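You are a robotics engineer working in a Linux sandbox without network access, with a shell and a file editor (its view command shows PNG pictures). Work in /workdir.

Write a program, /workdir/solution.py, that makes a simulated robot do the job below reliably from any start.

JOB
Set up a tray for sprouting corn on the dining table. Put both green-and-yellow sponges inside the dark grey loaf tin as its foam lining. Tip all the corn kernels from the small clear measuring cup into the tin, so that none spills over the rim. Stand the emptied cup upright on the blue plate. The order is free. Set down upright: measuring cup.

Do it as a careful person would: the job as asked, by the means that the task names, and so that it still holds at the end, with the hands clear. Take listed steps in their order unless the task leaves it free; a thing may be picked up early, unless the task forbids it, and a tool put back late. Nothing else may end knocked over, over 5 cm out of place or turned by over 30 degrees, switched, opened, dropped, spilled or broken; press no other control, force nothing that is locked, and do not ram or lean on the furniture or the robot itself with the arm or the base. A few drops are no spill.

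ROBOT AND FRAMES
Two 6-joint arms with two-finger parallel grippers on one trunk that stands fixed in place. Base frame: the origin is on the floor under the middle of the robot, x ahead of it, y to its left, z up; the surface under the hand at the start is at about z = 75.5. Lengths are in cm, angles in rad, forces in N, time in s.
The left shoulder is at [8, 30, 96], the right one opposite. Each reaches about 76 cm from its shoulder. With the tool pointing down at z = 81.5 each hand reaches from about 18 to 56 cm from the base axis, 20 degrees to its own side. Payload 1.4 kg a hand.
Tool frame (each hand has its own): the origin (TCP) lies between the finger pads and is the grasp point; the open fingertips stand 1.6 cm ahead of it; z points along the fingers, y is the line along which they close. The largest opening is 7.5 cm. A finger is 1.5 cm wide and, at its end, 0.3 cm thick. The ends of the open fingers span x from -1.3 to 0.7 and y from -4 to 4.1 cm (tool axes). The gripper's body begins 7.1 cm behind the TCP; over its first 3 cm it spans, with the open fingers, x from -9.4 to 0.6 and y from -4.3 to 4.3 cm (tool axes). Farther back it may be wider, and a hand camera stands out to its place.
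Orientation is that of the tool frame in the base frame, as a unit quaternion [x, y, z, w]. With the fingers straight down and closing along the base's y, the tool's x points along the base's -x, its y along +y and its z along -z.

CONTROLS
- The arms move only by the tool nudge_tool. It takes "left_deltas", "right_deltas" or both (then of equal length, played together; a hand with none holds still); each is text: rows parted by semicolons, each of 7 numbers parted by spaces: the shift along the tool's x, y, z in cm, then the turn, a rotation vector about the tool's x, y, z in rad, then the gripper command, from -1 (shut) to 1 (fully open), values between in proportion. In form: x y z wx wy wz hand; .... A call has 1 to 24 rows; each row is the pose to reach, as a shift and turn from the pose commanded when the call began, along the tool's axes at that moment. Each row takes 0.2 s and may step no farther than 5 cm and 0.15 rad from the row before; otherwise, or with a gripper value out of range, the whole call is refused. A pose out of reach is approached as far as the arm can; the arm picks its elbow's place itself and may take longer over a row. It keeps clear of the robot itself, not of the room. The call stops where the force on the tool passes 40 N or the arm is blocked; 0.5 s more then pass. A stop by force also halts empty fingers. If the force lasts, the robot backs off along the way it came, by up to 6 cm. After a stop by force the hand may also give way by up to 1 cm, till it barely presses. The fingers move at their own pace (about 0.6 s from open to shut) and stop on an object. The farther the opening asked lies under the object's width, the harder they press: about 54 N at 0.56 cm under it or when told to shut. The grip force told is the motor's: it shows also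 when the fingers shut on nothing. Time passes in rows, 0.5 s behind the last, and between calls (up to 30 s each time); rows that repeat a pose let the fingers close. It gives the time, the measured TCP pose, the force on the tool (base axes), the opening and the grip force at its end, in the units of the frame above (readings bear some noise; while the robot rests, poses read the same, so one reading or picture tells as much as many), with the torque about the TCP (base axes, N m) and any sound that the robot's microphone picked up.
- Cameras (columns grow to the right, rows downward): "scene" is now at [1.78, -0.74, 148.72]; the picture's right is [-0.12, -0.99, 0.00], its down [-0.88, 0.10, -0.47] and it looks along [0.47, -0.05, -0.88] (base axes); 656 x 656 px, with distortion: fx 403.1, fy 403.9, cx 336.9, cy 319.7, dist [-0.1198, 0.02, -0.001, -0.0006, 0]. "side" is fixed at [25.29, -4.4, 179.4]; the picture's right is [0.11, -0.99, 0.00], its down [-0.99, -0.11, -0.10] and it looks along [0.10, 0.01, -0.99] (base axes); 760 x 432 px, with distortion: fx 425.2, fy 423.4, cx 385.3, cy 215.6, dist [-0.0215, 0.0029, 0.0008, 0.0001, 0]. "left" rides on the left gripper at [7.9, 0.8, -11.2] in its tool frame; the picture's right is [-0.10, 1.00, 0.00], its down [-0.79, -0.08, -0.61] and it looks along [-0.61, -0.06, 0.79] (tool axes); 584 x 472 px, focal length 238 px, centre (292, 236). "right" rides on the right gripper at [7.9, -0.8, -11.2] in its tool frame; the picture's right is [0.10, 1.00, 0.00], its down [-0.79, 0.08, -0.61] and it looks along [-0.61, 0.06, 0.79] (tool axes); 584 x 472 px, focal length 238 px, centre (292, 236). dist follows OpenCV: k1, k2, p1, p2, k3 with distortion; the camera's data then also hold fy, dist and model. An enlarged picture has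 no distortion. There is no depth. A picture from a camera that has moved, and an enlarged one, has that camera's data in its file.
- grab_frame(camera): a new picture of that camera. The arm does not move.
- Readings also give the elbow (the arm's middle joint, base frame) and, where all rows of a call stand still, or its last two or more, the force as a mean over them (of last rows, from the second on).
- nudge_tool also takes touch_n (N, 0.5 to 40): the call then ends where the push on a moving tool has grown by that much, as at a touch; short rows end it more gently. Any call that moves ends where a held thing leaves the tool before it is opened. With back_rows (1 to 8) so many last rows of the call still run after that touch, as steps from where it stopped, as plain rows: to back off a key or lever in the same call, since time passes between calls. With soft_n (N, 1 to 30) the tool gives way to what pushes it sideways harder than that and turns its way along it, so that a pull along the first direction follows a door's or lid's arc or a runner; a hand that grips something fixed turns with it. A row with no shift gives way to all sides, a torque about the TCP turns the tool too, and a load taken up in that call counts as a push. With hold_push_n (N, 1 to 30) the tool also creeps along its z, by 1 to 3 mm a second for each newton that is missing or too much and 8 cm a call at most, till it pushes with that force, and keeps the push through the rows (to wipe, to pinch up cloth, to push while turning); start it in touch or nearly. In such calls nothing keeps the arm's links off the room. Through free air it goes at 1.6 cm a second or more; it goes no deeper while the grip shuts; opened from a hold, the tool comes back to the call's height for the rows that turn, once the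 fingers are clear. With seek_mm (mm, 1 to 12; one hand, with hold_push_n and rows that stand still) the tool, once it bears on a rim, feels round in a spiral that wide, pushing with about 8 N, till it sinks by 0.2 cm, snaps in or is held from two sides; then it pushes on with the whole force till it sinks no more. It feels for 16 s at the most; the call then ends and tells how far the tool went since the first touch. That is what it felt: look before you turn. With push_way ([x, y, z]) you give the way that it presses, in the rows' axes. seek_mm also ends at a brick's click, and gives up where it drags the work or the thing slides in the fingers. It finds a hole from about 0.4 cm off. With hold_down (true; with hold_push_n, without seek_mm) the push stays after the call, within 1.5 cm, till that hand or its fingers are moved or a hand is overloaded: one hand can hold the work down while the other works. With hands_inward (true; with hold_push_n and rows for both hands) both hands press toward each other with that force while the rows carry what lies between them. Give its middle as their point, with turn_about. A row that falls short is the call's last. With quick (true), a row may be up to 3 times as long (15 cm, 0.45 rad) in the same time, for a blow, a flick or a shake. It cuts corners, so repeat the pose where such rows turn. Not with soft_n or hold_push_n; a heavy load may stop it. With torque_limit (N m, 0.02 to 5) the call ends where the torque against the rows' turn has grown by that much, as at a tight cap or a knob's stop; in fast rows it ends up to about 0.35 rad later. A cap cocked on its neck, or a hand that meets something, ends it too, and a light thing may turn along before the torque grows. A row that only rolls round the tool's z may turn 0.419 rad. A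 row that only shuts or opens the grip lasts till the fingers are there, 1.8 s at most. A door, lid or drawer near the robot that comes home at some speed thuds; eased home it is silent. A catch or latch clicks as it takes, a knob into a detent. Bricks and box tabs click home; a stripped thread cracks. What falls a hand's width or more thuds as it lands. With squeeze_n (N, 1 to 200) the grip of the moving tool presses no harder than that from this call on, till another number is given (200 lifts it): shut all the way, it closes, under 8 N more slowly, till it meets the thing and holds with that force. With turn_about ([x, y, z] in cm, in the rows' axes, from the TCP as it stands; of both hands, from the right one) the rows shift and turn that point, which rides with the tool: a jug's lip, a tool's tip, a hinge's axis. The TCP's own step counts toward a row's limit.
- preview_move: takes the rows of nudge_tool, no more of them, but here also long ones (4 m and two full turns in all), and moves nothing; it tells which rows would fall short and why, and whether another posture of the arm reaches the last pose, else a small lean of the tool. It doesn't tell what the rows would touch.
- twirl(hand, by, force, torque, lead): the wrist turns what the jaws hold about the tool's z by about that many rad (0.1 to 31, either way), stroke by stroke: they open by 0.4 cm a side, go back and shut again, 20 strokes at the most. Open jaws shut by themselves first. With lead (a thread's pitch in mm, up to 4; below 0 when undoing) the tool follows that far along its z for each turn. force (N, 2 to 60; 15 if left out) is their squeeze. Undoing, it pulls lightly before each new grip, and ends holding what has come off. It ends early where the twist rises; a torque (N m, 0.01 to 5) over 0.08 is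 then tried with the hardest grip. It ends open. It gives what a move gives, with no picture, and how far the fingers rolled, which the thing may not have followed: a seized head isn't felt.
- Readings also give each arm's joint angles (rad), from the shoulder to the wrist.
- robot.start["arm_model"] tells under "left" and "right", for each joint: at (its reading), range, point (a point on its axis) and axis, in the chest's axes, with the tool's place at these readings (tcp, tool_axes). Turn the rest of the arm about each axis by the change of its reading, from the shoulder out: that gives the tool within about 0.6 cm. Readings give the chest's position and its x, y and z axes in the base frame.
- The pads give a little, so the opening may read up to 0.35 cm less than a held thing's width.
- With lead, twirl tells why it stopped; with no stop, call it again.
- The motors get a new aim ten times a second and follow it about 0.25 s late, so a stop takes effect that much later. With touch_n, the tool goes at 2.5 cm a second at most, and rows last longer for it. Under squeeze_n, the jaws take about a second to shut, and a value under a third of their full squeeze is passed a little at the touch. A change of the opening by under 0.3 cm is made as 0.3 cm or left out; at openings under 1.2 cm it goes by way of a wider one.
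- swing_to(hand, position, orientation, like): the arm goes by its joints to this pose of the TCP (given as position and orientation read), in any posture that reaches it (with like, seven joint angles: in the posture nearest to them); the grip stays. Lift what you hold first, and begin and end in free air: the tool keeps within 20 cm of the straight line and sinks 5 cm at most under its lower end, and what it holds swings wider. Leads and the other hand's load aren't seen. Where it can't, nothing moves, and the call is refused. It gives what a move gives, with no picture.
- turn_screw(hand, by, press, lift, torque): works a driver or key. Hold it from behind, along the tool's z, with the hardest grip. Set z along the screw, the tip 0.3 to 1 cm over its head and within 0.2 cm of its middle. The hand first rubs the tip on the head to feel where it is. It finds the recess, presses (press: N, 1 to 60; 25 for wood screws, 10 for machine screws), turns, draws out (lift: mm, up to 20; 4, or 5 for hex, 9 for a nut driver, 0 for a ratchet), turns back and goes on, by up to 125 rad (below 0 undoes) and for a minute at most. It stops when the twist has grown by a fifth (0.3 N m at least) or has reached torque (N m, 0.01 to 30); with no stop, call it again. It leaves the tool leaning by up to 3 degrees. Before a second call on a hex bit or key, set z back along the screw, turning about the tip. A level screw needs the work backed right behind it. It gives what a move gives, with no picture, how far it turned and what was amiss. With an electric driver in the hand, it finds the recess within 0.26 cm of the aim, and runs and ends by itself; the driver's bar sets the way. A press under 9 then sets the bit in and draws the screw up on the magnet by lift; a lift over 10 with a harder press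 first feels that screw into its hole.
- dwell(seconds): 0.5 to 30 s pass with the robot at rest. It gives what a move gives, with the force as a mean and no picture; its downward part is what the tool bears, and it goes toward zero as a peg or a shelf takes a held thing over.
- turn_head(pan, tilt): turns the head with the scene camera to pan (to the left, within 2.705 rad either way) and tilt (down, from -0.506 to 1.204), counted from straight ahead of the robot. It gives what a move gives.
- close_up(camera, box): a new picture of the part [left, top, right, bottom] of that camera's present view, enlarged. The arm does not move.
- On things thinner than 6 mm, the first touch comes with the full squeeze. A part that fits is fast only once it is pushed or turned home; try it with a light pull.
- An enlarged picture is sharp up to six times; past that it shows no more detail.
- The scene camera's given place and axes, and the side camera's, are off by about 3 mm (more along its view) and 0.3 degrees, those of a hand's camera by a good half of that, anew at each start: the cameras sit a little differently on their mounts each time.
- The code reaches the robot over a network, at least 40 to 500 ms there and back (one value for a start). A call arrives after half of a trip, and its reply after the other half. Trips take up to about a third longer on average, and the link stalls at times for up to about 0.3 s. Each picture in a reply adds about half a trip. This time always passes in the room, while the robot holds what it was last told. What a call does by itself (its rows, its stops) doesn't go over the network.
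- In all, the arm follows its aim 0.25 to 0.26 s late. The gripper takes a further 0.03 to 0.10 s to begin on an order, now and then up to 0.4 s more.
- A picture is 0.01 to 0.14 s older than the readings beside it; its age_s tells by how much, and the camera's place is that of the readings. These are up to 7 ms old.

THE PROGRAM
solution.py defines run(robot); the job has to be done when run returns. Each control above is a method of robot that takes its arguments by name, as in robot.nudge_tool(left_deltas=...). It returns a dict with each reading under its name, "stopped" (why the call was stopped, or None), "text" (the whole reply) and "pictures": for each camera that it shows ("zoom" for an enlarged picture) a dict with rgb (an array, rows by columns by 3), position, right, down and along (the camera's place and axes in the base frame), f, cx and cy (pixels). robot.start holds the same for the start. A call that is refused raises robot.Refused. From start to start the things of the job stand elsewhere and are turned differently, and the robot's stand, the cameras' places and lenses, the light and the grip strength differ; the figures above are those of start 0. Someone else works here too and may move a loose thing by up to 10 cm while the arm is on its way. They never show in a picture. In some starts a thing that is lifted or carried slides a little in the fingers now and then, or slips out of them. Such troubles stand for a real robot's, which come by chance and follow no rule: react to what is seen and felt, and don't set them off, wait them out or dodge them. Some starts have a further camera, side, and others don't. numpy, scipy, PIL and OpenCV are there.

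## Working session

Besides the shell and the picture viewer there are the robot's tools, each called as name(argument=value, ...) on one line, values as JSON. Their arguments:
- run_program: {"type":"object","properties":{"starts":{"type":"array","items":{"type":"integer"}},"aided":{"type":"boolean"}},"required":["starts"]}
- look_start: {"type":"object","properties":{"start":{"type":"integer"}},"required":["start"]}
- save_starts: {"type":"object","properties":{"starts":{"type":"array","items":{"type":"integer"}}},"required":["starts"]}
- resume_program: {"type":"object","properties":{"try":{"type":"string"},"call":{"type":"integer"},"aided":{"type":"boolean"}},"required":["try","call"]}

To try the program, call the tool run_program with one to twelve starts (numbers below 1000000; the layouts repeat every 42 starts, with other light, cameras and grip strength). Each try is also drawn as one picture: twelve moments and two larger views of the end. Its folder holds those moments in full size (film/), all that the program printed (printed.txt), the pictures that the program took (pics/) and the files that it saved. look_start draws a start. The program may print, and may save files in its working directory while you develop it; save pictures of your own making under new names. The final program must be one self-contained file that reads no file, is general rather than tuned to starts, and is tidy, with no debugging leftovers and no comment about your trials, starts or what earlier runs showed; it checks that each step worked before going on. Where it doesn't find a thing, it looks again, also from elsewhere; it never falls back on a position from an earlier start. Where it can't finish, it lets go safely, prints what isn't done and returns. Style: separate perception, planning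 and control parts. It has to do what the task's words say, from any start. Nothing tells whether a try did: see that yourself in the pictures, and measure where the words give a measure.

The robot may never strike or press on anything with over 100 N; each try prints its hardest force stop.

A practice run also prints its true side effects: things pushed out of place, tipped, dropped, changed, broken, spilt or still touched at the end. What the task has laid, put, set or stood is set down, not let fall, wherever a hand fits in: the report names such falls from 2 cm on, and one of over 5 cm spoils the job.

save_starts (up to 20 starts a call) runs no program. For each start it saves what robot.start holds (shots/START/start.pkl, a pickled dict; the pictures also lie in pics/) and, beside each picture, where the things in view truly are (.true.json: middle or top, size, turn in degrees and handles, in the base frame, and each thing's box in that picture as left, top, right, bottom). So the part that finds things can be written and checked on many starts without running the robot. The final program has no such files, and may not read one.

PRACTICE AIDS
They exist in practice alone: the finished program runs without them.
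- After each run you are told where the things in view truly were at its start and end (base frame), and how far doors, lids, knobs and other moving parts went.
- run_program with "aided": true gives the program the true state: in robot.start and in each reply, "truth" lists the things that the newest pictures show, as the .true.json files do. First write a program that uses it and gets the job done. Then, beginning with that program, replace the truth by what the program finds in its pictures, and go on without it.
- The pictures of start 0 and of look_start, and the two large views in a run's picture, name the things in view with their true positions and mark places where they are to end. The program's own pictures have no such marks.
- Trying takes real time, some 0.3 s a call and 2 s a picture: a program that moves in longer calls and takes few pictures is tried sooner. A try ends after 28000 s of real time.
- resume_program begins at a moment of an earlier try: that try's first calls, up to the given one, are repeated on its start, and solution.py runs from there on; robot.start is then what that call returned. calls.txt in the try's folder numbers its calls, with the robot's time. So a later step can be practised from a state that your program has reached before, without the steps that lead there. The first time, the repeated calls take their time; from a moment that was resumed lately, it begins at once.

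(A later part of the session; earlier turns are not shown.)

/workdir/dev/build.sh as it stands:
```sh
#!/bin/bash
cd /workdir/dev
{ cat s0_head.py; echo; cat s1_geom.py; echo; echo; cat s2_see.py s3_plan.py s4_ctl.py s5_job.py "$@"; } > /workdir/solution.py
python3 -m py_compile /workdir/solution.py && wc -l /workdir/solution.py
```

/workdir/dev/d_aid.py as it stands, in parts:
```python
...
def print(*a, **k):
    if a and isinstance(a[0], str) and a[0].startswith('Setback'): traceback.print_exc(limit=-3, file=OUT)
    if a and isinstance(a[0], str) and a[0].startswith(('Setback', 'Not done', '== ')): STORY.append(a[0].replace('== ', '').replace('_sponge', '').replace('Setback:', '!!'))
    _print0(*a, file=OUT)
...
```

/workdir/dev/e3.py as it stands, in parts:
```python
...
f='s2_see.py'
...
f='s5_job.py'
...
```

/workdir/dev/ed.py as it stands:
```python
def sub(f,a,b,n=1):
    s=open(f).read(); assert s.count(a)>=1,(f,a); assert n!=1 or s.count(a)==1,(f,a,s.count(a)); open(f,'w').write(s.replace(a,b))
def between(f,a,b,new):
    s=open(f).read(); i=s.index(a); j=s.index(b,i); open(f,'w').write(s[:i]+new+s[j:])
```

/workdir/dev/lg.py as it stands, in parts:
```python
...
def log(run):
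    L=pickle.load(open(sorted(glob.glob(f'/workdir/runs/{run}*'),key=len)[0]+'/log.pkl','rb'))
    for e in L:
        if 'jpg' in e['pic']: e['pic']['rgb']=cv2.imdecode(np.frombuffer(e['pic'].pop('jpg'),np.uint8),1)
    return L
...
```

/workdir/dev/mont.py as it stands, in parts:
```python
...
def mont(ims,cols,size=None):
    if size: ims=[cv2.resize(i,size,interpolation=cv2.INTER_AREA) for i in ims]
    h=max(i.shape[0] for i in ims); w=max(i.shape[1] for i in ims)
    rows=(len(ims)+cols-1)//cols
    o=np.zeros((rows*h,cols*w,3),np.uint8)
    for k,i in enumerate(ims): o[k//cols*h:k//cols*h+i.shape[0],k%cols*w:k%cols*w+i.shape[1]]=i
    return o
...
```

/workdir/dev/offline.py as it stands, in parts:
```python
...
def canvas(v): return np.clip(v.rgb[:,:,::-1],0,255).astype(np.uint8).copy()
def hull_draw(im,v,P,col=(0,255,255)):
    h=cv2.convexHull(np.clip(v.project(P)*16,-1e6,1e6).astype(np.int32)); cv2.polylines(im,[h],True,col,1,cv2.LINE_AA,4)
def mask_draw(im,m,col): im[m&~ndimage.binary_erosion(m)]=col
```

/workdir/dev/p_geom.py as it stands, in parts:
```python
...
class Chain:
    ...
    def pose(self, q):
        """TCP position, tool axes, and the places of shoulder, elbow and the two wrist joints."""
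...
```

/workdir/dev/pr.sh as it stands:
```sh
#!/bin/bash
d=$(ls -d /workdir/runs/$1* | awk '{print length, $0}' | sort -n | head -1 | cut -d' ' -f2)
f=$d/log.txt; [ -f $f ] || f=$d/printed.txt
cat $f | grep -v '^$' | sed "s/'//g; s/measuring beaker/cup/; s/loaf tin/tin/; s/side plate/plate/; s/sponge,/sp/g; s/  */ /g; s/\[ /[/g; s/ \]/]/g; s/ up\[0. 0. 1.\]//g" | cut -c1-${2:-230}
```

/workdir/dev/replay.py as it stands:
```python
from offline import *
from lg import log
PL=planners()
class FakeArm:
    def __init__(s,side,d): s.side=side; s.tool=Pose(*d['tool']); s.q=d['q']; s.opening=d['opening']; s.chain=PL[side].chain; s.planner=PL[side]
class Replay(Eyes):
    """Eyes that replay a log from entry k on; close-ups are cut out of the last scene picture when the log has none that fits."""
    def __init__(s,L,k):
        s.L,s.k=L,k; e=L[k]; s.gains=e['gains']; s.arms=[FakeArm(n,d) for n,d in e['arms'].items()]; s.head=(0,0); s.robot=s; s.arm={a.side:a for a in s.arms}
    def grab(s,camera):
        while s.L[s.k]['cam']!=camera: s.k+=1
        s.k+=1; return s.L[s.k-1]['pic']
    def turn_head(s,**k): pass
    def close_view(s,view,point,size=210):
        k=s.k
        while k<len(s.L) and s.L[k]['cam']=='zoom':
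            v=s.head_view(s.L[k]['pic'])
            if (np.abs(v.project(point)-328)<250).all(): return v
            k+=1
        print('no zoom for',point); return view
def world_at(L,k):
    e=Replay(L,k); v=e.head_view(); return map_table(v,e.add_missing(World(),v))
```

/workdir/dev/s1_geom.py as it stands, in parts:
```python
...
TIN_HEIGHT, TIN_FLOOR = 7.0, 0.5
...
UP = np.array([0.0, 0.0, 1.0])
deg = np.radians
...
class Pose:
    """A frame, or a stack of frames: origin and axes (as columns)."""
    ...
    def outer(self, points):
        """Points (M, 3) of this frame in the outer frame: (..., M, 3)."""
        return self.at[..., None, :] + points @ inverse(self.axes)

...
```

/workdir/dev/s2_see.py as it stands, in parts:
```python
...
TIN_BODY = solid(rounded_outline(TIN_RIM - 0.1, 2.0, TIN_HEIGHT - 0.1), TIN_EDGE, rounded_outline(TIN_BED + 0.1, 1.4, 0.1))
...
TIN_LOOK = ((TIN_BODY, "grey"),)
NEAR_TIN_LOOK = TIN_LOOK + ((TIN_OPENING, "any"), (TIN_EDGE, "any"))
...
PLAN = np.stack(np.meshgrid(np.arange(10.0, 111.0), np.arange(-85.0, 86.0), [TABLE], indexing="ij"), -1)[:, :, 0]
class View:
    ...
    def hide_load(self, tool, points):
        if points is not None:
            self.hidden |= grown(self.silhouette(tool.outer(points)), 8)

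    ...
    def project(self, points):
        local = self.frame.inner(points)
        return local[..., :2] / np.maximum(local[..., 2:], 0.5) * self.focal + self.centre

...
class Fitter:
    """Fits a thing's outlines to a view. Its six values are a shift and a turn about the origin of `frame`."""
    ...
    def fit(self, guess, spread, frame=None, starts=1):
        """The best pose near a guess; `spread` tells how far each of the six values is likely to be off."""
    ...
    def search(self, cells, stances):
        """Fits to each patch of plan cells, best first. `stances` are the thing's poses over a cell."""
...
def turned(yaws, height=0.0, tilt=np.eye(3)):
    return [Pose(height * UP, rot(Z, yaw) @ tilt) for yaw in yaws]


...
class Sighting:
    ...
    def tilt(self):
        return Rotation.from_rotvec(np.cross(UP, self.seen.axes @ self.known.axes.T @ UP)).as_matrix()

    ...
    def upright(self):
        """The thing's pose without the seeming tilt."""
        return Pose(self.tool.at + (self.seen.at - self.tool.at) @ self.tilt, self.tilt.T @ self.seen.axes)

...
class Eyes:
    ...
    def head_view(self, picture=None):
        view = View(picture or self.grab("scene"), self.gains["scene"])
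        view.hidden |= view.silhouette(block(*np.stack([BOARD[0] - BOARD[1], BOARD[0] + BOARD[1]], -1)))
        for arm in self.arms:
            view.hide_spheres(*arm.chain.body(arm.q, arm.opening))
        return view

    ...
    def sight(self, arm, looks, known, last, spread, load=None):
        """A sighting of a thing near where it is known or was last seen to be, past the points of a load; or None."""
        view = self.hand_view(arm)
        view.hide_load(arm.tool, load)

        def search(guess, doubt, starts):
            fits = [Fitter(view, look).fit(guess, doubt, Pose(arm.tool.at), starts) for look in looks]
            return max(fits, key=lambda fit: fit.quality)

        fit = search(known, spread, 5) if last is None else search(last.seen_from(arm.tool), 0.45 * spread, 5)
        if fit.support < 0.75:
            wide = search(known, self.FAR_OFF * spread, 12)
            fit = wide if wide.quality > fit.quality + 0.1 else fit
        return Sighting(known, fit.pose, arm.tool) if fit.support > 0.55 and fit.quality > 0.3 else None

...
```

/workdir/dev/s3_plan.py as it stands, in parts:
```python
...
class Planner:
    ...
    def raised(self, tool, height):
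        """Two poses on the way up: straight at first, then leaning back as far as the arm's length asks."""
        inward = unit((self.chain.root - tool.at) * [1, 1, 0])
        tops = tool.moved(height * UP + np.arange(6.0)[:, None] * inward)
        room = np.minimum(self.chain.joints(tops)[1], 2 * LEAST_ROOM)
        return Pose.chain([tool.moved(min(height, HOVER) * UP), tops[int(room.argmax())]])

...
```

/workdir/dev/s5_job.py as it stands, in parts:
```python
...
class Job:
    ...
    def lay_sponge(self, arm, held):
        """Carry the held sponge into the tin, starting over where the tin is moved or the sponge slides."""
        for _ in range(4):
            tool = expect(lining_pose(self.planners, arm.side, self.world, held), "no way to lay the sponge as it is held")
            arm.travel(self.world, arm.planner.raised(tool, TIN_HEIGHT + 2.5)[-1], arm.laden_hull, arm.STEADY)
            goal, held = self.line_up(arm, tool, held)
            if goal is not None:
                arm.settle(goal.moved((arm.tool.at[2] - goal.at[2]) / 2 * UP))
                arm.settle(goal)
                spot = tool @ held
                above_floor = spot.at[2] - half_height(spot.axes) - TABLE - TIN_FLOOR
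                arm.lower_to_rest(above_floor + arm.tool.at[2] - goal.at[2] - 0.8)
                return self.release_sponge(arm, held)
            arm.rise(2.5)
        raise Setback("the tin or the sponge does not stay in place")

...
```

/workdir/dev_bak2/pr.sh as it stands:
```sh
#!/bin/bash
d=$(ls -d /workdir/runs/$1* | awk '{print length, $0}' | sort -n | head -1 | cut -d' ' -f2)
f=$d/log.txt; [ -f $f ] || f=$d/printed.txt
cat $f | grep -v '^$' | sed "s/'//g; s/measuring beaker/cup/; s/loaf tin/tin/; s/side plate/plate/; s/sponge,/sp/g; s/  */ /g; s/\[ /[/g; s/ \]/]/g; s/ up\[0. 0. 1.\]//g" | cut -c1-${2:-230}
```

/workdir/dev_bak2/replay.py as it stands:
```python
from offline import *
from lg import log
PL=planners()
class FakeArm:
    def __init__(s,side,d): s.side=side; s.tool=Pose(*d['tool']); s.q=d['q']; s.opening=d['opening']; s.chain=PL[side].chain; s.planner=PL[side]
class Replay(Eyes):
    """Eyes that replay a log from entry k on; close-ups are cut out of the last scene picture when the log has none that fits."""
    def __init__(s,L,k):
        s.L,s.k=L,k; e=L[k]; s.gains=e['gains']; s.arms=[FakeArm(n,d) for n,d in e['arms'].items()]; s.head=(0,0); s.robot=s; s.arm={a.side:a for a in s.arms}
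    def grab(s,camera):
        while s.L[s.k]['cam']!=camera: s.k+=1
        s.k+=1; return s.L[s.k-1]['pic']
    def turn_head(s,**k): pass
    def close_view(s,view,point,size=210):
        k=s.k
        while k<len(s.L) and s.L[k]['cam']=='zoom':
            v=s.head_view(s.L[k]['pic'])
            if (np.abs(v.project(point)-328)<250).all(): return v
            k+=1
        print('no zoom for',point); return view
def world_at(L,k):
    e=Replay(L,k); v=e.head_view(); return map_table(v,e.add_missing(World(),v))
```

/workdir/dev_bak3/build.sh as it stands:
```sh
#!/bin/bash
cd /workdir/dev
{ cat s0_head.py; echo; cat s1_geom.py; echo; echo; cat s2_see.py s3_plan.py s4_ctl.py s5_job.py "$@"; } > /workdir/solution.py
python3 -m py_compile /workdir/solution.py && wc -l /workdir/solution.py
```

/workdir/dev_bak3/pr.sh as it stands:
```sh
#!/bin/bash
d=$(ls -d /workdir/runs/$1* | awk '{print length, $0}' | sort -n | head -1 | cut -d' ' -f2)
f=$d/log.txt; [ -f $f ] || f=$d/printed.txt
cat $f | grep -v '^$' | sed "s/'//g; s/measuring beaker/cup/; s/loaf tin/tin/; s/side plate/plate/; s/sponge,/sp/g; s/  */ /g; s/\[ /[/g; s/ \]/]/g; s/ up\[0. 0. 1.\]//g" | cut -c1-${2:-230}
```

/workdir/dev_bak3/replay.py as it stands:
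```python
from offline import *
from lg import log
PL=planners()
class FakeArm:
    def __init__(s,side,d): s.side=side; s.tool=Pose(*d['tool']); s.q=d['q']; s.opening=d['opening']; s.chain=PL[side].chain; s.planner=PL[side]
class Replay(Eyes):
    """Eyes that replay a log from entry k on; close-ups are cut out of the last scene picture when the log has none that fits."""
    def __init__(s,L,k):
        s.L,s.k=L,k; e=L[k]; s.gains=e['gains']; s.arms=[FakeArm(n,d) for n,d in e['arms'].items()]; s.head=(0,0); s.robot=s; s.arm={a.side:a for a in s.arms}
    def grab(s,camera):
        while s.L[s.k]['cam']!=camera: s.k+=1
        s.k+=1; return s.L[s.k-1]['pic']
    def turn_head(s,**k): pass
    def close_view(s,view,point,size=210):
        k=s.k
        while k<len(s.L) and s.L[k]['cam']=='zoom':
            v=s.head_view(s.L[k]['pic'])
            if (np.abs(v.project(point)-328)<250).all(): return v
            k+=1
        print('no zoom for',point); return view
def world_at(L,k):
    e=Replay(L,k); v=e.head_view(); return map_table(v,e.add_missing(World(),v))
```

```bash
cd /workdir/dev; cat > t46.py <<'E'
from replay import *
L=log('032_start57'); ims=[]
for k in (63,69,71):
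    e=L[k]; a=e['args']; known=Pose(*a[2]); R=Replay(L,k); arm=R.arm[L[k+1]['cam']]
    view=R.head_view(); view.hide_load(arm.tool,a[1]); f=Fitter(view,TIN_LOOK)
    fits=[f.fit(known,[0.4,0.4,0,0,0,0.03])]+f.search(np.linalg.norm(PLAN-known.at,axis=-1)<12,turned(known.yaw+deg(np.arange(-24,25,6))))
    print(k,[(round(x.support,2),round(x.in_sight,2),x.pose.at-known.at,np.degrees(x.pose.yaw-known.yaw)) for x in fits])
    im=canvas(view); mask_draw(im,view.hidden,(255,0,255)); hull_draw(im,view,fits[-1].pose.outer(TIN_BODY)); c=view.project(known.at).astype(int)
    ims.append(cv2.resize(im[c[1]-110:c[1]+110,c[0]-110:c[0]+110],None,fx=2,fy=2))
for k in (64,70,72): ims.append(cv2.resize(L[k]['pic']['rgb'][:,:,::-1],(440,356)))
cv2.imwrite('/tmp/a.png',mont(ims,3))
E
python3 t46.py;  ./pr.sh 032_start57 200 | grep -A14 "== pour" | grep -v "^ shot"
```

```text
63 [(np.float64(1.0), 0.09, array([-0.01, -0.02,  0.  ]), np.float64(0.01994025093936833)), (np.float64(0.7), 0.12, array([-1.09,  0.62,  0.  ]), np.float64(10.542182268639083))]
69 [(0.0, 0.0, array([0., 0., 0.]), np.float64(0.0))]
71 [(np.float64(0.68), 0.51, array([-0.14, -0.91,  0.  ]), np.float64(1.4947567933114463)), (np.float64(1.0), 0.51, array([-0.48, -1.1 ,  0.  ]), np.float64(6.827830151475579))]
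== pour ([-0.3 0. 5.3] yaw180 up[0.88 0. -0.47])
 -> held_cup (0.4s) [4.54 -0. 2.75] yaw180 up[-0.88 0. -0.47]
 t148.0 right n20 at[51.43 1.66 90.28] off[-0.45 0.56 -0.02] [0.6 0.6 1.] F[-5.8 -8.1 -0.3] w4.75 gf9.5 room0.42
 fits [(0.77, 0.4)]
 -> tin (3.5s) seen [51.16 -4.94 74.73] yaw36 up[-0.07 -0.07 0.99] upright [50.02 -6.04 75.31] shift [-5.21 -4.41 -0.19] moved True
 -> held_cup (0.4s) [4.54 -0. 2.75] yaw180 up[-0.88 0. -0.47]
 t154.8 right n8 at[43.77 -4.56 89.42] off[-0.57 0.34 -0.88] [0.1 1.6 0.5] F[-0.4 -3. 0.1] w4.75 gf9.3 room0.23
 fits [(0.71, 0.75)]
 -> tin (3.5s) seen [56.11 0.6 77.34] yaw32 up[-0.04 -0.09 1.] upright [55.61 -0.52 76.44] shift [5.59 5.51 0.94] moved True
```

View /tmp/a.png

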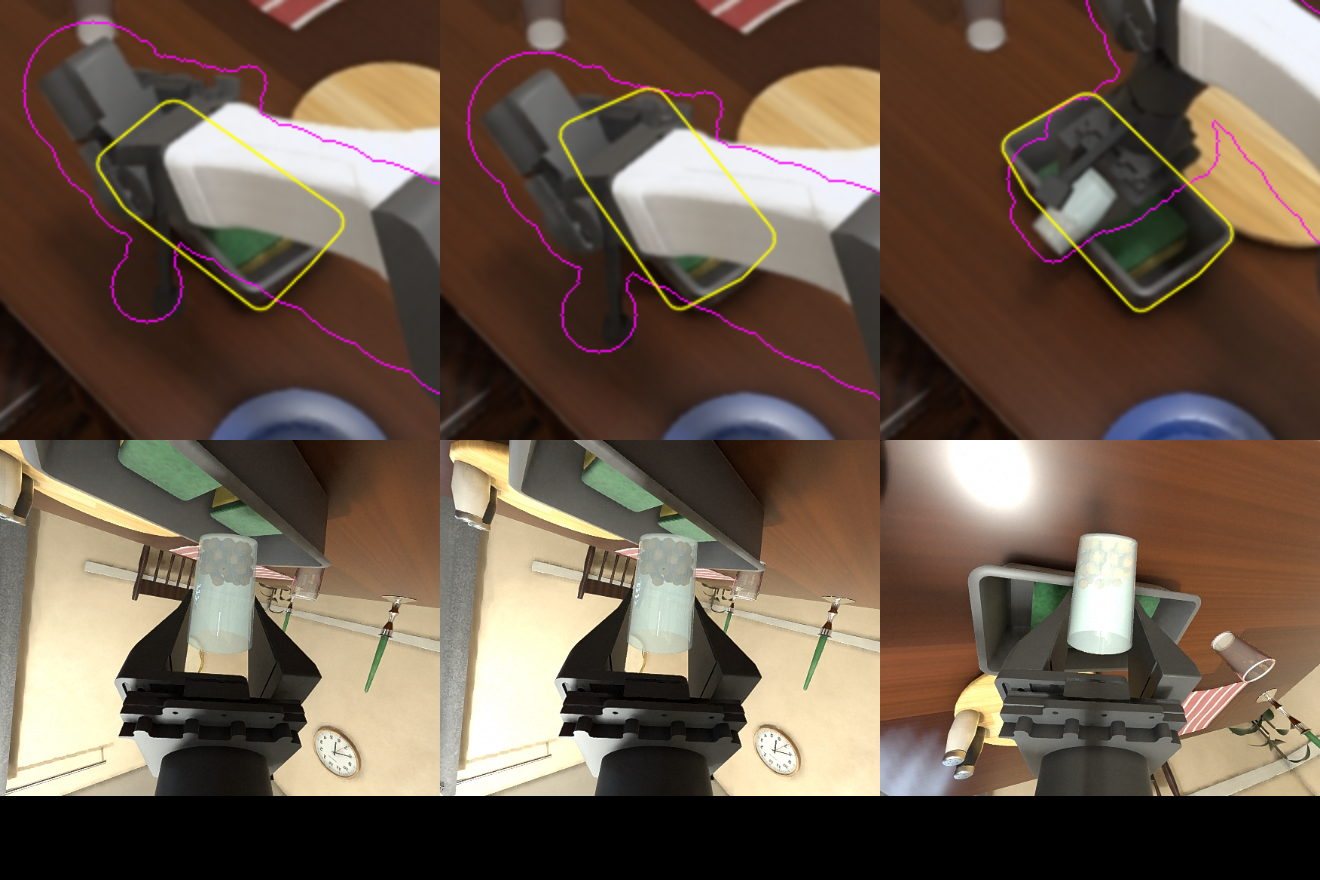

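```bash
cd /workdir/dev; cat t16.py; ls /workdir/shots | wc -l; ./build.sh d_aid.py
```

```text
from offline import *
PL=planners()
for s in (map(int,sys.argv[1:]) if len(sys.argv)>1 else range(42)):
    w=truth_world(things(s)); o=[]
    for n in range(8):
        loose=sorted([p for p in w.sponges if not w.in_tin(p)],key=lambda s:min(p.distance(s.at) for p in PL.values()))
        if not loose: break
        t0=time.time()
        for sp in loose:
            side,plan=sponge_plan(PL,w,sp,0.3+0.5*sum('carry' not in x for x in o))
            if plan is not None: break
        if plan is None: o.append('STUCK'); break
        if isinstance(plan,Slide):
            w.sponges=(plan.end,)+w.without(sp).sponges
            o.append(f"{side[0]} {'drag' if plan.from_above else 'push'} {(plan.end.at-sp.at)[:2].round()} {np.degrees(wrap(plan.end.yaw-sp.yaw)):.0f} ({time.time()-t0:.1f}s)")
        else:
            held=plan.inv()@sp; w=w.without(sp); tool=lining_pose(PL,side,w,held)
            if tool is None: o.append('NO LAY'); break
            end=tool@held; loc=w.tin.inv()@end
            hc=(lambda r:(r[1][:,None]+r[2][side]).min(0))(lining_costs(PL,w)); o.append(f"{side[0]} carry {PL[side].best_grip(w,sp,hc)[0]:.1f}/{hc.min():.1f} tilt{np.degrees(np.arccos(-plan.axes[2,2])):.0f} u{loc.at[0]:.0f} yaw{np.degrees(wrap(loc.yaw,np.pi)):.0f} z{loc.at[2]:.1f} ({time.time()-t0:.1f}s)")
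            w.sponges=w.sponges+(levelled(end,TABLE+2.3),)
    print(s,' | '.join(o),flush=True)
42
2019 /workdir/solution.py
```

```bash
cd /workdir/dev; sed -i "s/{np.degrees(wrap(plan.end.yaw-sp.yaw)):.0f} ({time/{np.degrees(wrap(plan.end.yaw-sp.yaw)):.0f} hid{w.hidden_share(sp,plan.tools[:1].outer(HAND_CAMERA[None]))[0]:.2f} ({time/" t16.py
(OMP_NUM_THREADS=1 python3 t16.py 0 1 3 5 6 8 10 12 15 17 18 21 > /tmp/a.txt 2>&1 &); OMP_NUM_THREADS=1 python3 t16.py 23 24 25 26 27 28 33 34 36 38 40; sleep 30; cat /tmp/a.txt
```

```text
23 l carry 1.9/1.8 tilt40 u4 yaw-90 z2.5 (1.6s) | l drag [-10.   2.] 0 hid0.00 (1.3s) | l carry 1.1/0.9 tilt45 u-5 yaw-90 z2.5 (1.3s)
24 r carry 4.3/3.0 tilt25 u-4 yaw-90 z2.8 (1.9s) | r drag [-9. -4.] 0 hid0.00 (3.5s) | r drag [-1. -7.] 0 hid0.08 (3.2s) | r carry 5.7/0.8 tilt51 u6 yaw-90 z3.1 (4.0s)
25 r push [ 1. -3.] 35 hid0.00 (2.1s) | r carry 3.1/3.0 tilt40 u4 yaw-90 z2.5 (1.9s) | r push [1. 3.] -35 hid0.00 (1.6s) | r drag [-9. -4.] 0 hid0.00 (1.2s) | r carry 3.5/1.9 tilt40 u-5 yaw0 z3.3 (1.1s)
26 l carry 2.7/2.5 tilt40 u4 yaw90 z2.5 (0.9s) | l drag [-9.  4.] 0 hid0.00 (1.7s) | l carry 2.1/1.7 tilt50 u-4 yaw-90 z3.2 (0.8s)
27 l carry 1.9/1.8 tilt40 u-4 yaw-90 z2.5 (1.8s) | l drag [-9.  4.] 0 hid0.00 (2.1s) | l carry 1.1/0.9 tilt45 u5 yaw-90 z2.5 (1.2s)
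28 l carry 1.9/1.8 tilt40 u4 yaw90 z2.5 (1.6s) | l drag [-5.  9.] 0 hid0.08 (5.0s) | l carry 1.8/0.9 tilt50 u-5 yaw-90 z3.1 (1.4s)
33 l carry 1.9/1.8 tilt35 u4 yaw90 z2.5 (1.8s) | l drag [-6.  8.] 0 hid0.00 (7.8s) | l drag [-7.  1.] 0 hid0.00 (6.7s) | l carry 1.1/0.9 tilt40 u-5 yaw-90 z2.5 (1.5s)
34 r carry 3.1/3.0 tilt40 u4 yaw-90 z2.5 (1.9s) | r drag [-10.  -2.] 0 hid0.00 (2.3s) | r push [ 3. -0.] -35 hid0.08 (1.7s) | r drag [-4.  2.] 0 hid0.00 (1.3s) | r carry 3.3/1.9 tilt40 u-4 yaw89 z3.5 (1.1s)
36 r carry 3.0/3.0 tilt20 u4 yaw-90 z2.5 (2.0s) | r drag [-1. -4.] 0 hid0.00 (1.3s) | r carry 2.8/1.9 tilt40 u-5 yaw0 z3.4 (1.1s)
38 l carry 1.9/1.8 tilt40 u4 yaw90 z2.5 (1.8s) | l drag [-7.  7.] 0 hid0.08 (1.2s) | l carry 1.1/0.9 tilt45 u-5 yaw90 z2.5 (1.2s)
40 r carry 2.8/2.7 tilt40 u4 yaw90 z2.5 (1.5s) | l drag [-8.  6.] 0 hid0.00 (2.4s) | l drag [-6.  4.] 0 hid0.00 (2.0s) | l carry 3.3/1.8 tilt50 u-4 yaw-90 z3.1 (1.2s)
0 r carry 1.9/1.8 tilt35 u4 yaw90 z2.5 (1.7s) | l drag [-7.  2.] 0 hid0.00 (3.7s) | l drag [-2. 10.] 0 hid0.00 (2.5s) | l push [ 3. -2.] -50 hid0.00 (1.3s) | l carry 1.1/0.9 tilt45 u-5 yaw-90 z2.5 (1.3s)
1 r carry 1.9/1.8 tilt30 u4 yaw-90 z2.5 (1.8s) | l drag [-9.  3.] 0 hid0.00 (6.5s) | l carry 1.8/0.9 tilt45 u-4 yaw90 z2.5 (1.2s)
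3 r carry 8.3/7.5 tilt45 u4 yaw90 z2.5 (1.3s) | l drag [-9.  4.] 0 hid0.00 (6.1s) | l drag [-4.  2.] 0 hid0.00 (5.5s) | l carry 6.2/6.0 tilt50 u-4 yaw89 z4.2 (0.9s)
5 r push [ 1. -3.] 35 hid0.00 (1.9s) | r carry 3.1/3.0 tilt40 u4 yaw-90 z2.5 (2.0s) | r drag [-6. -8.] 0 hid0.00 (5.7s) | r drag [-2. -3.] 0 hid0.00 (1.7s) | r carry 2.8/1.9 tilt40 u-5 yaw0 z3.4 (1.0s)
6 l carry 1.8/1.8 tilt30 u4 yaw90 z2.5 (1.5s) | l drag [-7.  7.] 0 hid0.00 (2.6s) | l drag [-6. -3.] 0 hid0.00 (1.6s) | l carry 1.6/0.8 tilt40 u-4 yaw90 z2.5 (1.2s)
8 r carry 1.9/1.8 tilt35 u4 yaw90 z2.5 (1.9s) | l drag [-6.  3.] 0 hid0.00 (2.8s) | l carry 1.1/0.9 tilt45 u-5 yaw90 z2.5 (1.4s)
10 l carry 1.9/1.8 tilt40 u4 yaw-90 z2.5 (1.7s) | l push [-1. -3.] 35 hid0.00 (5.2s) | l drag [-6.  8.] 0 hid0.08 (4.5s) | l carry 2.4/0.9 tilt50 u-5 yaw90 z3.1 (1.3s)
12 l carry 1.9/1.8 tilt40 u4 yaw-90 z2.5 (1.8s) | l push [ 0. -6.] 65 hid0.00 (9.7s) | l drag [-7.  7.] 0 hid0.00 (9.4s) | l carry 1.9/0.9 tilt50 u-5 yaw90 z3.1 (1.2s)
15 l carry 1.8/1.8 tilt30 u4 yaw-90 z2.5 (1.7s) | l carry 2.0/0.9 tilt45 u-4 yaw90 z2.5 (1.4s)
```

```bash
cd /workdir/dev; tail -3 /tmp/a.txt; python3 - <<'E'
from ed import *
sub('s2_see.py','''            wide = search(known, self.FAR_OFF * spread, 12)
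''','''            wide = search(search(known, self.FAR_OFF * spread, 12).pose, spread, 5)
''')
E
cat > t47.py <<'E'
from replay import *
for run,ks in (('032_start70',(14,18,42,46)),('032_start57',(64,70))):
    L=log(run)
    for k in ks:
        e=L[k]; a=e['args']; R=Replay(L,k); arm=R.arm[e['cam']]; known=Pose(*L[14 if '70' in run else 64]['args'][2]); t0=time.time()
        s=R.sight(arm,[NEAR_TIN_LOOK],known,None,R.HAND_ERROR,a[1]); print(run,k,s and ((s.tilt@UP)[:2],s.upright.at-known.at),time.time()-t0)
E
python3 t47.py; ./build.sh d_aid.py
```

```text
12 l carry 1.9/1.8 tilt40 u4 yaw-90 z2.5 (1.8s) | l push [ 0. -6.] 65 hid0.00 (9.7s) | l drag [-7.  7.] 0 hid0.00 (9.4s) | l carry 1.9/0.9 tilt50 u-5 yaw90 z3.1 (1.2s)
15 l carry 1.8/1.8 tilt30 u4 yaw-90 z2.5 (1.7s) | l carry 2.0/0.9 tilt45 u-4 yaw90 z2.5 (1.4s)
17 r carry 2.5/2.2 tilt40 u-4 yaw-90 z2.5 (1.7s) | l push [-2. -3.] 35 hid0.00 (8.4s) | l drag [-8.  5.] 0 hid0.17 (7.8s) | l carry 3.9/1.4 tilt46 u5 yaw-90 z2.5 (1.1s)
032_start70 14 (array([-0.09,  0.13]), array([ 0.16, -1.71,  2.72])) 0.5745227336883545
032_start70 18 (array([-0.1 ,  0.12]), array([-0.05, -1.91,  2.62])) 0.5470664501190186
032_start70 42 (array([-0.1 ,  0.12]), array([-0.1 , -1.59,  2.79])) 0.5418717861175537
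032_start70 46 (array([-0.1 ,  0.12]), array([-0.07, -1.76,  2.64])) 0.5219664573669434
032_start57 64 (array([-0.07, -0.13]), array([-0.44,  0.48,  0.93])) 0.47652173042297363
032_start57 70 (array([-0.06, -0.13]), array([-0.32,  0.15,  0.85])) 0.4911491870880127
2019 /workdir/solution.py
```

```bash
cd /workdir/dev; python3 - <<'E'
from ed import *
sub('s5_job.py','arm.planner.raised(tool, TIN_HEIGHT + 2.5)','arm.planner.raised(tool, TIN_HEIGHT + 3.3)')
E
./build.sh d_aid.py
```

```text
2019 /workdir/solution.py
```

run_program(starts=[70], aided=true)

```text
start 70: the program ran to its end; ended at 249 s after 173 calls; force stops 0; side effects: none; picture: runs/034_start70/film.png
truly, at the start (base frame, cm): sponge middle [42.5, 5.2, 77.1]; loaf tin middle [57.3, -4.9, 79.0], turned -135.0 degrees; sponge middle [73.8, 5.5, 77.1]; measuring beaker middle [45.7, -20.0, 79.3], turned 75.0 degrees; side plate middle [30.4, -14.8, 76.6], turned -135.0 degrees; salt shaker middle [59.3, -32.0, 81.5], turned -135.0 degrees; pepper shaker middle [62.9, -35.6, 81.5], turned -135.0 degrees; serving turntable middle [68.6, -26.2, 77.7], turned to -0.0 degrees (shut 0.0, open 360.0)
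truly, at the end (base frame, cm): sponge middle [54.1, -8.2, 78.0]; loaf tin middle [57.3, -4.9, 79.0], turned -135.0 degrees; sponge middle [60.6, -1.7, 78.1]; measuring beaker middle [30.1, -14.7, 79.8], turned 90.0 degrees; side plate middle [30.4, -14.8, 76.6], turned -135.0 degrees
truly, parts that move: serving turntable turns from 0 (shut) to 360 (open) degrees: -0 at the start, -0 to -0 on the way, -0 at the end
take lay release slide slide take lay release take_cup pour stand_cup
```

run_program(starts=[73,74,75,76,77,78,79,80,81,83,85,88], aided=true)

```text
start 73: the program ran to its end; ended at 222 s after 144 calls; force stops 0; side effects: none; picture: runs/035_start73/film.png
truly, at the start (base frame, cm): sponge middle [27.7, 28.7, 77.1]; loaf tin middle [46.4, 35.2, 79.0], turned -80.0 degrees; sponge middle [57.2, 58.7, 77.1]; measuring beaker middle [51.9, 17.2, 79.3], turned 88.0 degrees; side plate middle [32.0, 11.0, 76.6], turned -90.0 degrees; salt shaker middle [64.5, 19.3, 81.5], turned -90.0 degrees; serving turntable middle [67.0, 30.0, 77.7], turned to -0.0 degrees (shut 0.0, open 360.0); pepper shaker middle [69.7, 19.3, 81.5], turned -90.0 degrees; juice glass middle [55.0, 70.0, 80.0], turned -90.0 degrees
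truly, at the end (base frame, cm): sponge middle [46.5, 33.1, 78.1]; loaf tin middle [45.8, 37.2, 79.0], turned -79.0 degrees; sponge middle [44.9, 42.2, 78.1]; measuring beaker middle [31.9, 10.4, 79.8], turned 72.0 degrees; side plate middle [32.0, 11.0, 76.6], turned -90.0 degrees
truly, parts that move: serving turntable turns from 0 (shut) to 360 (open) degrees: -0 at the start, -0 to -0 on the way, -0 at the end
take lay release slide take lay release take_cup pour stand_cup

start 74: the program ran to its end; ended at 166 s after 134 calls; force stops 0; side effects: none; picture: runs/035_start74/film.png
truly, at the start (base frame, cm): sponge middle [33.5, 31.4, 77.1]; loaf tin middle [49.0, 37.0, 79.0], turned -90.0 degrees; sponge middle [53.2, 58.9, 77.1]; measuring beaker middle [56.6, 18.2, 79.3], turned -74.0 degrees; side plate middle [35.5, 12.1, 76.6], turned -10.0 degrees; salt shaker middle [69.5, 19.3, 81.5], turned -90.0 degrees; serving turntable middle [72.0, 30.0, 77.7], turned to -0.0 degrees (shut 0.0, open 360.0); pepper shaker middle [74.7, 19.3, 81.5], turned -90.0 degrees
truly, at the end (base frame, cm): sponge middle [49.0, 33.1, 78.1]; loaf tin middle [49.0, 37.0, 79.0], turned -90.0 degrees; sponge middle [49.0, 42.0, 78.1]; measuring beaker middle [34.3, 12.2, 79.8], turned -105.0 degrees; side plate middle [35.5, 12.1, 76.6], turned -10.0 degrees
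truly, parts that move: serving turntable turns from 0 (shut) to 360 (open) degrees: -0 at the start, -0 to -0 on the way, -0 at the end
take lay release take lay release take_cup pour stand_cup

start 75: the program ran to its end; ended at 284 s after 181 calls; force stops 0; side effects: none; picture: runs/035_start75/film.png
truly, at the start (base frame, cm): sponge middle [49.1, 8.7, 77.1]; loaf tin middle [56.4, -5.4, 79.0], turned -137.0 degrees; sponge middle [74.7, 7.5, 77.1]; measuring beaker middle [44.7, -18.5, 79.3], turned 51.0 degrees; side plate middle [26.9, -11.3, 76.6], turned -135.0 degrees; salt shaker middle [55.7, -28.5, 81.5], turned -135.0 degrees; pepper shaker middle [59.4, -32.1, 81.5], turned -135.0 degrees; serving turntable middle [65.1, -22.6, 77.7], turned to -0.0 degrees (shut 0.0, open 360.0)
truly, at the end (base frame, cm): sponge middle [53.6, -8.0, 78.1]; loaf tin middle [56.4, -5.4, 79.0], turned -137.0 degrees; sponge middle [59.9, -2.1, 78.1]; measuring beaker middle [27.0, -11.8, 79.8], turned 61.0 degrees; side plate middle [26.9, -11.3, 76.6], turned -135.0 degrees
truly, parts that move: serving turntable turns from 0 (shut) to 360 (open) degrees: -0 at the start, -0 to -0 on the way, -0 at the end
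take lay release slide slide take lay release take_cup pour stand_cup

start 76: the program ran to its end; ended at 255 s after 175 calls; force stops 0; side effects: sponge was let fall 2 cm into its place; picture: runs/035_start76/film.png
truly, at the start (base frame, cm): sponge middle [52.1, -10.6, 77.1]; loaf tin middle [57.0, -24.0, 79.0], turned -180.0 degrees; sponge middle [77.8, -35.9, 77.1]; measuring beaker middle [37.3, -32.4, 79.3], turned -85.0 degrees; side plate middle [32.7, -13.0, 76.6], turned 91.0 degrees; salt shaker middle [39.3, -44.5, 81.5], turned 180.0 degrees; pepper shaker middle [39.3, -49.7, 81.5], turned 180.0 degrees; serving turntable middle [50.0, -47.0, 77.7], turned to -0.0 degrees (shut 0.0, open 360.0)
truly, at the end (base frame, cm): sponge middle [52.3, -15.4, 78.0]; loaf tin middle [57.0, -15.3, 79.0], turned -178.0 degrees; sponge middle [60.9, -14.8, 77.5]; measuring beaker middle [32.9, -12.4, 79.8], turned -48.0 degrees; side plate middle [32.7, -13.0, 76.6], turned 91.0 degrees
truly, parts that move: serving turntable turns from 0 (shut) to 360 (open) degrees: -0 at the start, -0 to -0 on the way, -0 at the end
take lay release slide slide take lay release take_cup pour stand_cup

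start 77: the program ran to its end; ended at 199 s after 139 calls; force stops 0; side effects: none; picture: runs/035_start77/film.png
truly, at the start (base frame, cm): sponge middle [30.8, 41.2, 77.1]; loaf tin middle [46.3, 44.0, 79.0], turned -78.0 degrees; sponge middle [45.5, 67.9, 77.1]; measuring beaker middle [49.5, 19.6, 79.3], turned -65.0 degrees; side plate middle [31.8, 9.9, 76.6], turned -7.0 degrees; salt shaker middle [64.5, 19.3, 81.5], turned -90.0 degrees; serving turntable middle [67.0, 30.0, 77.7], turned to -0.0 degrees (shut 0.0, open 360.0); pepper shaker middle [69.7, 19.3, 81.5], turned -90.0 degrees; juice glass middle [55.0, 70.0, 80.0], turned -90.0 degrees
truly, at the end (base frame, cm): sponge middle [47.2, 39.5, 78.1]; loaf tin middle [46.3, 44.0, 79.0], turned -79.0 degrees; sponge middle [45.4, 48.7, 78.1]; measuring beaker middle [31.8, 9.7, 79.8], turned -104.0 degrees; side plate middle [31.8, 9.9, 76.6], turned -7.0 degrees
truly, parts that move: serving turntable turns from 0 (shut) to 360 (open) degrees: -0 at the start, -0 to -0 on the way, -0 at the end
take lay release slide take lay release take_cup pour stand_cup

start 78: the program ran to its end; ended at 199 s after 147 calls; force stops 0; side effects: none; picture: runs/035_start78/film.png
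truly, at the start (base frame, cm): sponge middle [51.8, -6.9, 77.1]; loaf tin middle [57.0, -24.0, 79.0], turned -180.0 degrees; sponge middle [70.1, -37.9, 77.1]; measuring beaker middle [39.1, -31.8, 79.3], turned -2.0 degrees; side plate middle [29.4, -11.3, 76.6], turned -177.0 degrees; salt shaker middle [39.3, -44.5, 81.5], turned 180.0 degrees; pepper shaker middle [39.3, -49.7, 81.5], turned 180.0 degrees; serving turntable middle [50.0, -47.0, 77.7], turned to -0.0 degrees (shut 0.0, open 360.0)
truly, at the end (base frame, cm): sponge middle [52.9, -24.0, 78.0]; loaf tin middle [57.0, -24.0, 79.0], turned 180.0 degrees; sponge middle [61.5, -23.9, 77.5]; measuring beaker middle [29.9, -10.7, 79.8], turned 6.0 degrees; side plate middle [29.4, -11.3, 76.6], turned -177.0 degrees
truly, parts that move: serving turntable turns from 0 (shut) to 360 (open) degrees: -0 at the start, -0 to -0 on the way, -0 at the end
take lay release slide take lay release take_cup pour stand_cup

start 79: the program ran to its end; ended at 307 s after 167 calls; force stops 0; side effects: none; picture: runs/035_start79/film.png
truly, at the start (base frame, cm): sponge middle [26.2, 27.8, 77.1]; loaf tin middle [45.4, 37.9, 79.0], turned -90.0 degrees; sponge middle [52.2, 58.0, 77.1]; measuring beaker middle [49.1, 19.7, 79.3], turned 46.0 degrees; side plate middle [32.0, 11.0, 76.6], turned -90.0 degrees; salt shaker middle [64.5, 19.3, 81.5], turned -90.0 degrees; serving turntable middle [67.0, 30.0, 77.7], turned to -0.0 degrees (shut 0.0, open 360.0); pepper shaker middle [69.7, 19.3, 81.5], turned -90.0 degrees; juice glass middle [55.0, 70.0, 80.0], turned -90.0 degrees
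truly, at the end (base frame, cm): sponge middle [45.4, 33.8, 78.1]; loaf tin middle [45.4, 37.9, 79.0], turned -90.0 degrees; sponge middle [45.5, 44.0, 78.1]; measuring beaker middle [33.0, 11.0, 79.8], turned 16.0 degrees; side plate middle [32.0, 11.0, 76.6], turned -90.0 degrees
truly, parts that move: serving turntable turns from 0 (shut) to 360 (open) degrees: -0 at the start, -0 to -0 on the way, -0 at the end
take lay release take !! a sponge did not come up with the hand. let_go topple slide take lay release take_cup pour stand_cup

start 80: the program ran to its end; ended at 222 s after 147 calls; force stops 0; side effects: none; picture: runs/035_start80/film.png
truly, at the start (base frame, cm): sponge middle [49.5, 10.0, 77.1]; loaf tin middle [57.3, -4.9, 79.0], turned -135.0 degrees; sponge middle [69.9, 8.6, 77.1]; measuring beaker middle [47.2, -20.5, 79.3], turned 110.0 degrees; side plate middle [28.4, -14.8, 76.6], turned 31.0 degrees; salt shaker middle [59.3, -32.0, 81.5], turned -135.0 degrees; pepper shaker middle [62.9, -35.6, 81.5], turned -135.0 degrees; serving turntable middle [68.6, -26.2, 77.7], turned to -0.0 degrees (shut 0.0, open 360.0)
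truly, at the end (base frame, cm): sponge middle [54.2, -8.1, 78.0]; loaf tin middle [57.3, -4.9, 79.0], turned -135.0 degrees; sponge middle [60.4, -1.8, 78.1]; measuring beaker middle [28.2, -15.4, 79.8], turned 119.0 degrees; side plate middle [28.4, -14.8, 76.6], turned 31.0 degrees
truly, parts that move: serving turntable turns from 0 (shut) to 360 (open) degrees: -0 at the start, -0 to -0 on the way, -0 at the end
take lay release slide take lay release take_cup pour stand_cup

start 81: the program ran to its end; ended at 194 s after 141 calls; force stops 0; side effects: none; picture: runs/035_start81/film.png
truly, at the start (base frame, cm): sponge middle [32.5, 25.4, 77.1]; loaf tin middle [49.0, 37.0, 79.0], turned -90.0 degrees; sponge middle [59.9, 60.0, 77.1]; measuring beaker middle [54.9, 19.0, 79.3], turned 64.0 degrees; side plate middle [36.8, 9.3, 76.6], turned 178.0 degrees; salt shaker middle [69.5, 19.3, 81.5], turned -90.0 degrees; serving turntable middle [72.0, 30.0, 77.7], turned to -0.0 degrees (shut 0.0, open 360.0); pepper shaker middle [74.7, 19.3, 81.5], turned -90.0 degrees
truly, at the end (base frame, cm): sponge middle [49.0, 32.9, 78.1]; loaf tin middle [49.0, 37.0, 79.0], turned -90.0 degrees; sponge middle [49.0, 41.7, 78.0]; measuring beaker middle [37.0, 9.3, 79.8], turned 39.0 degrees; side plate middle [36.8, 9.3, 76.6], turned 178.0 degrees
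truly, parts that move: serving turntable turns from 0 (shut) to 360 (open) degrees: -0 at the start, -0 to -0 on the way, -0 at the end
take lay release slide take lay release take_cup pour stand_cup

start 83: the program ran to its end; ended at 243 s after 150 calls; force stops 0; side effects: none; picture: runs/035_start83/film.png
truly, at the start (base frame, cm): sponge middle [30.5, 28.6, 77.1]; loaf tin middle [47.9, 36.4, 79.0], turned 85.0 degrees; sponge middle [57.5, 57.4, 77.1]; measuring beaker middle [48.8, 18.8, 79.3], turned 73.0 degrees; side plate middle [32.0, 11.0, 76.6], turned -90.0 degrees; salt shaker middle [64.5, 19.3, 81.5], turned -90.0 degrees; serving turntable middle [67.0, 30.0, 77.7], turned to -0.0 degrees (shut 0.0, open 360.0); pepper shaker middle [69.7, 19.3, 81.5], turned -90.0 degrees; juice glass middle [55.0, 70.0, 80.0], turned -90.0 degrees
truly, at the end (base frame, cm): sponge middle [47.5, 32.4, 78.1]; loaf tin middle [47.9, 36.4, 79.0], turned 85.0 degrees; sponge middle [48.3, 41.3, 78.1]; measuring beaker middle [32.1, 10.8, 79.8], turned -65.0 degrees; side plate middle [32.0, 11.0, 76.6], turned -90.0 degrees
truly, parts that move: serving turntable turns from 0 (shut) to 360 (open) degrees: -0 at the start, -0 to -0 on the way, -0 at the end
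take lay release slide take lay release take_cup pour stand_cup

start 85: the program ran to its end; ended at 217 s after 150 calls; force stops 0; side effects: none; picture: runs/035_start85/film.png
truly, at the start (base frame, cm): sponge middle [41.5, 2.6, 77.1]; loaf tin middle [57.3, -4.9, 79.0], turned -135.0 degrees; sponge middle [77.6, 16.6, 77.1]; measuring beaker middle [47.2, -20.9, 79.3], turned 93.0 degrees; side plate middle [27.4, -13.2, 76.6], turned 45.0 degrees; salt shaker middle [59.3, -32.0, 81.5], turned -135.0 degrees; pepper shaker middle [62.9, -35.6, 81.5], turned -135.0 degrees; serving turntable middle [68.6, -26.2, 77.7], turned to -0.0 degrees (shut 0.0, open 360.0)
truly, at the end (base frame, cm): sponge middle [54.4, -7.8, 78.1]; loaf tin middle [57.3, -5.0, 79.0], turned -135.0 degrees; sponge middle [60.8, -1.4, 78.1]; measuring beaker middle [27.4, -13.8, 79.8], turned 99.0 degrees; side plate middle [27.4, -13.2, 76.6], turned 45.0 degrees
truly, parts that move: serving turntable turns from 0 (shut) to 360 (open) degrees: -0 at the start, -0 to -0 on the way, -0 at the end
take lay release slide take lay release take_cup pour stand_cup

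start 88: the program ran to its end; ended at 207 s after 128 calls; force stops 0; side effects: none; picture: runs/035_start88/film.png
truly, at the start (base frame, cm): sponge middle [28.0, 29.3, 77.1]; loaf tin middle [48.1, 35.7, 79.0], turned -99.0 degrees; sponge middle [58.2, 58.8, 77.1]; measuring beaker middle [52.2, 18.1, 79.3], turned 92.0 degrees; side plate middle [32.0, 11.0, 76.6], turned -90.0 degrees; salt shaker middle [64.5, 19.3, 81.5], turned -90.0 degrees; serving turntable middle [67.0, 30.0, 77.7], turned to -0.0 degrees (shut 0.0, open 360.0); pepper shaker middle [69.7, 19.3, 81.5], turned -90.0 degrees; juice glass middle [55.0, 70.0, 80.0], turned -90.0 degrees
truly, at the end (base frame, cm): sponge middle [47.4, 31.8, 78.1]; loaf tin middle [48.1, 35.7, 79.0], turned -99.0 degrees; sponge middle [48.9, 40.4, 78.1]; measuring beaker middle [32.3, 11.1, 79.8], turned -43.0 degrees; side plate middle [32.0, 11.0, 76.6], turned -90.0 degrees
truly, parts that move: serving turntable turns from 0 (shut) to 360 (open) degrees: -0 at the start, -0 to -0 on the way, -0 at the end
take lay release take lay release take_cup pour stand_cup
```

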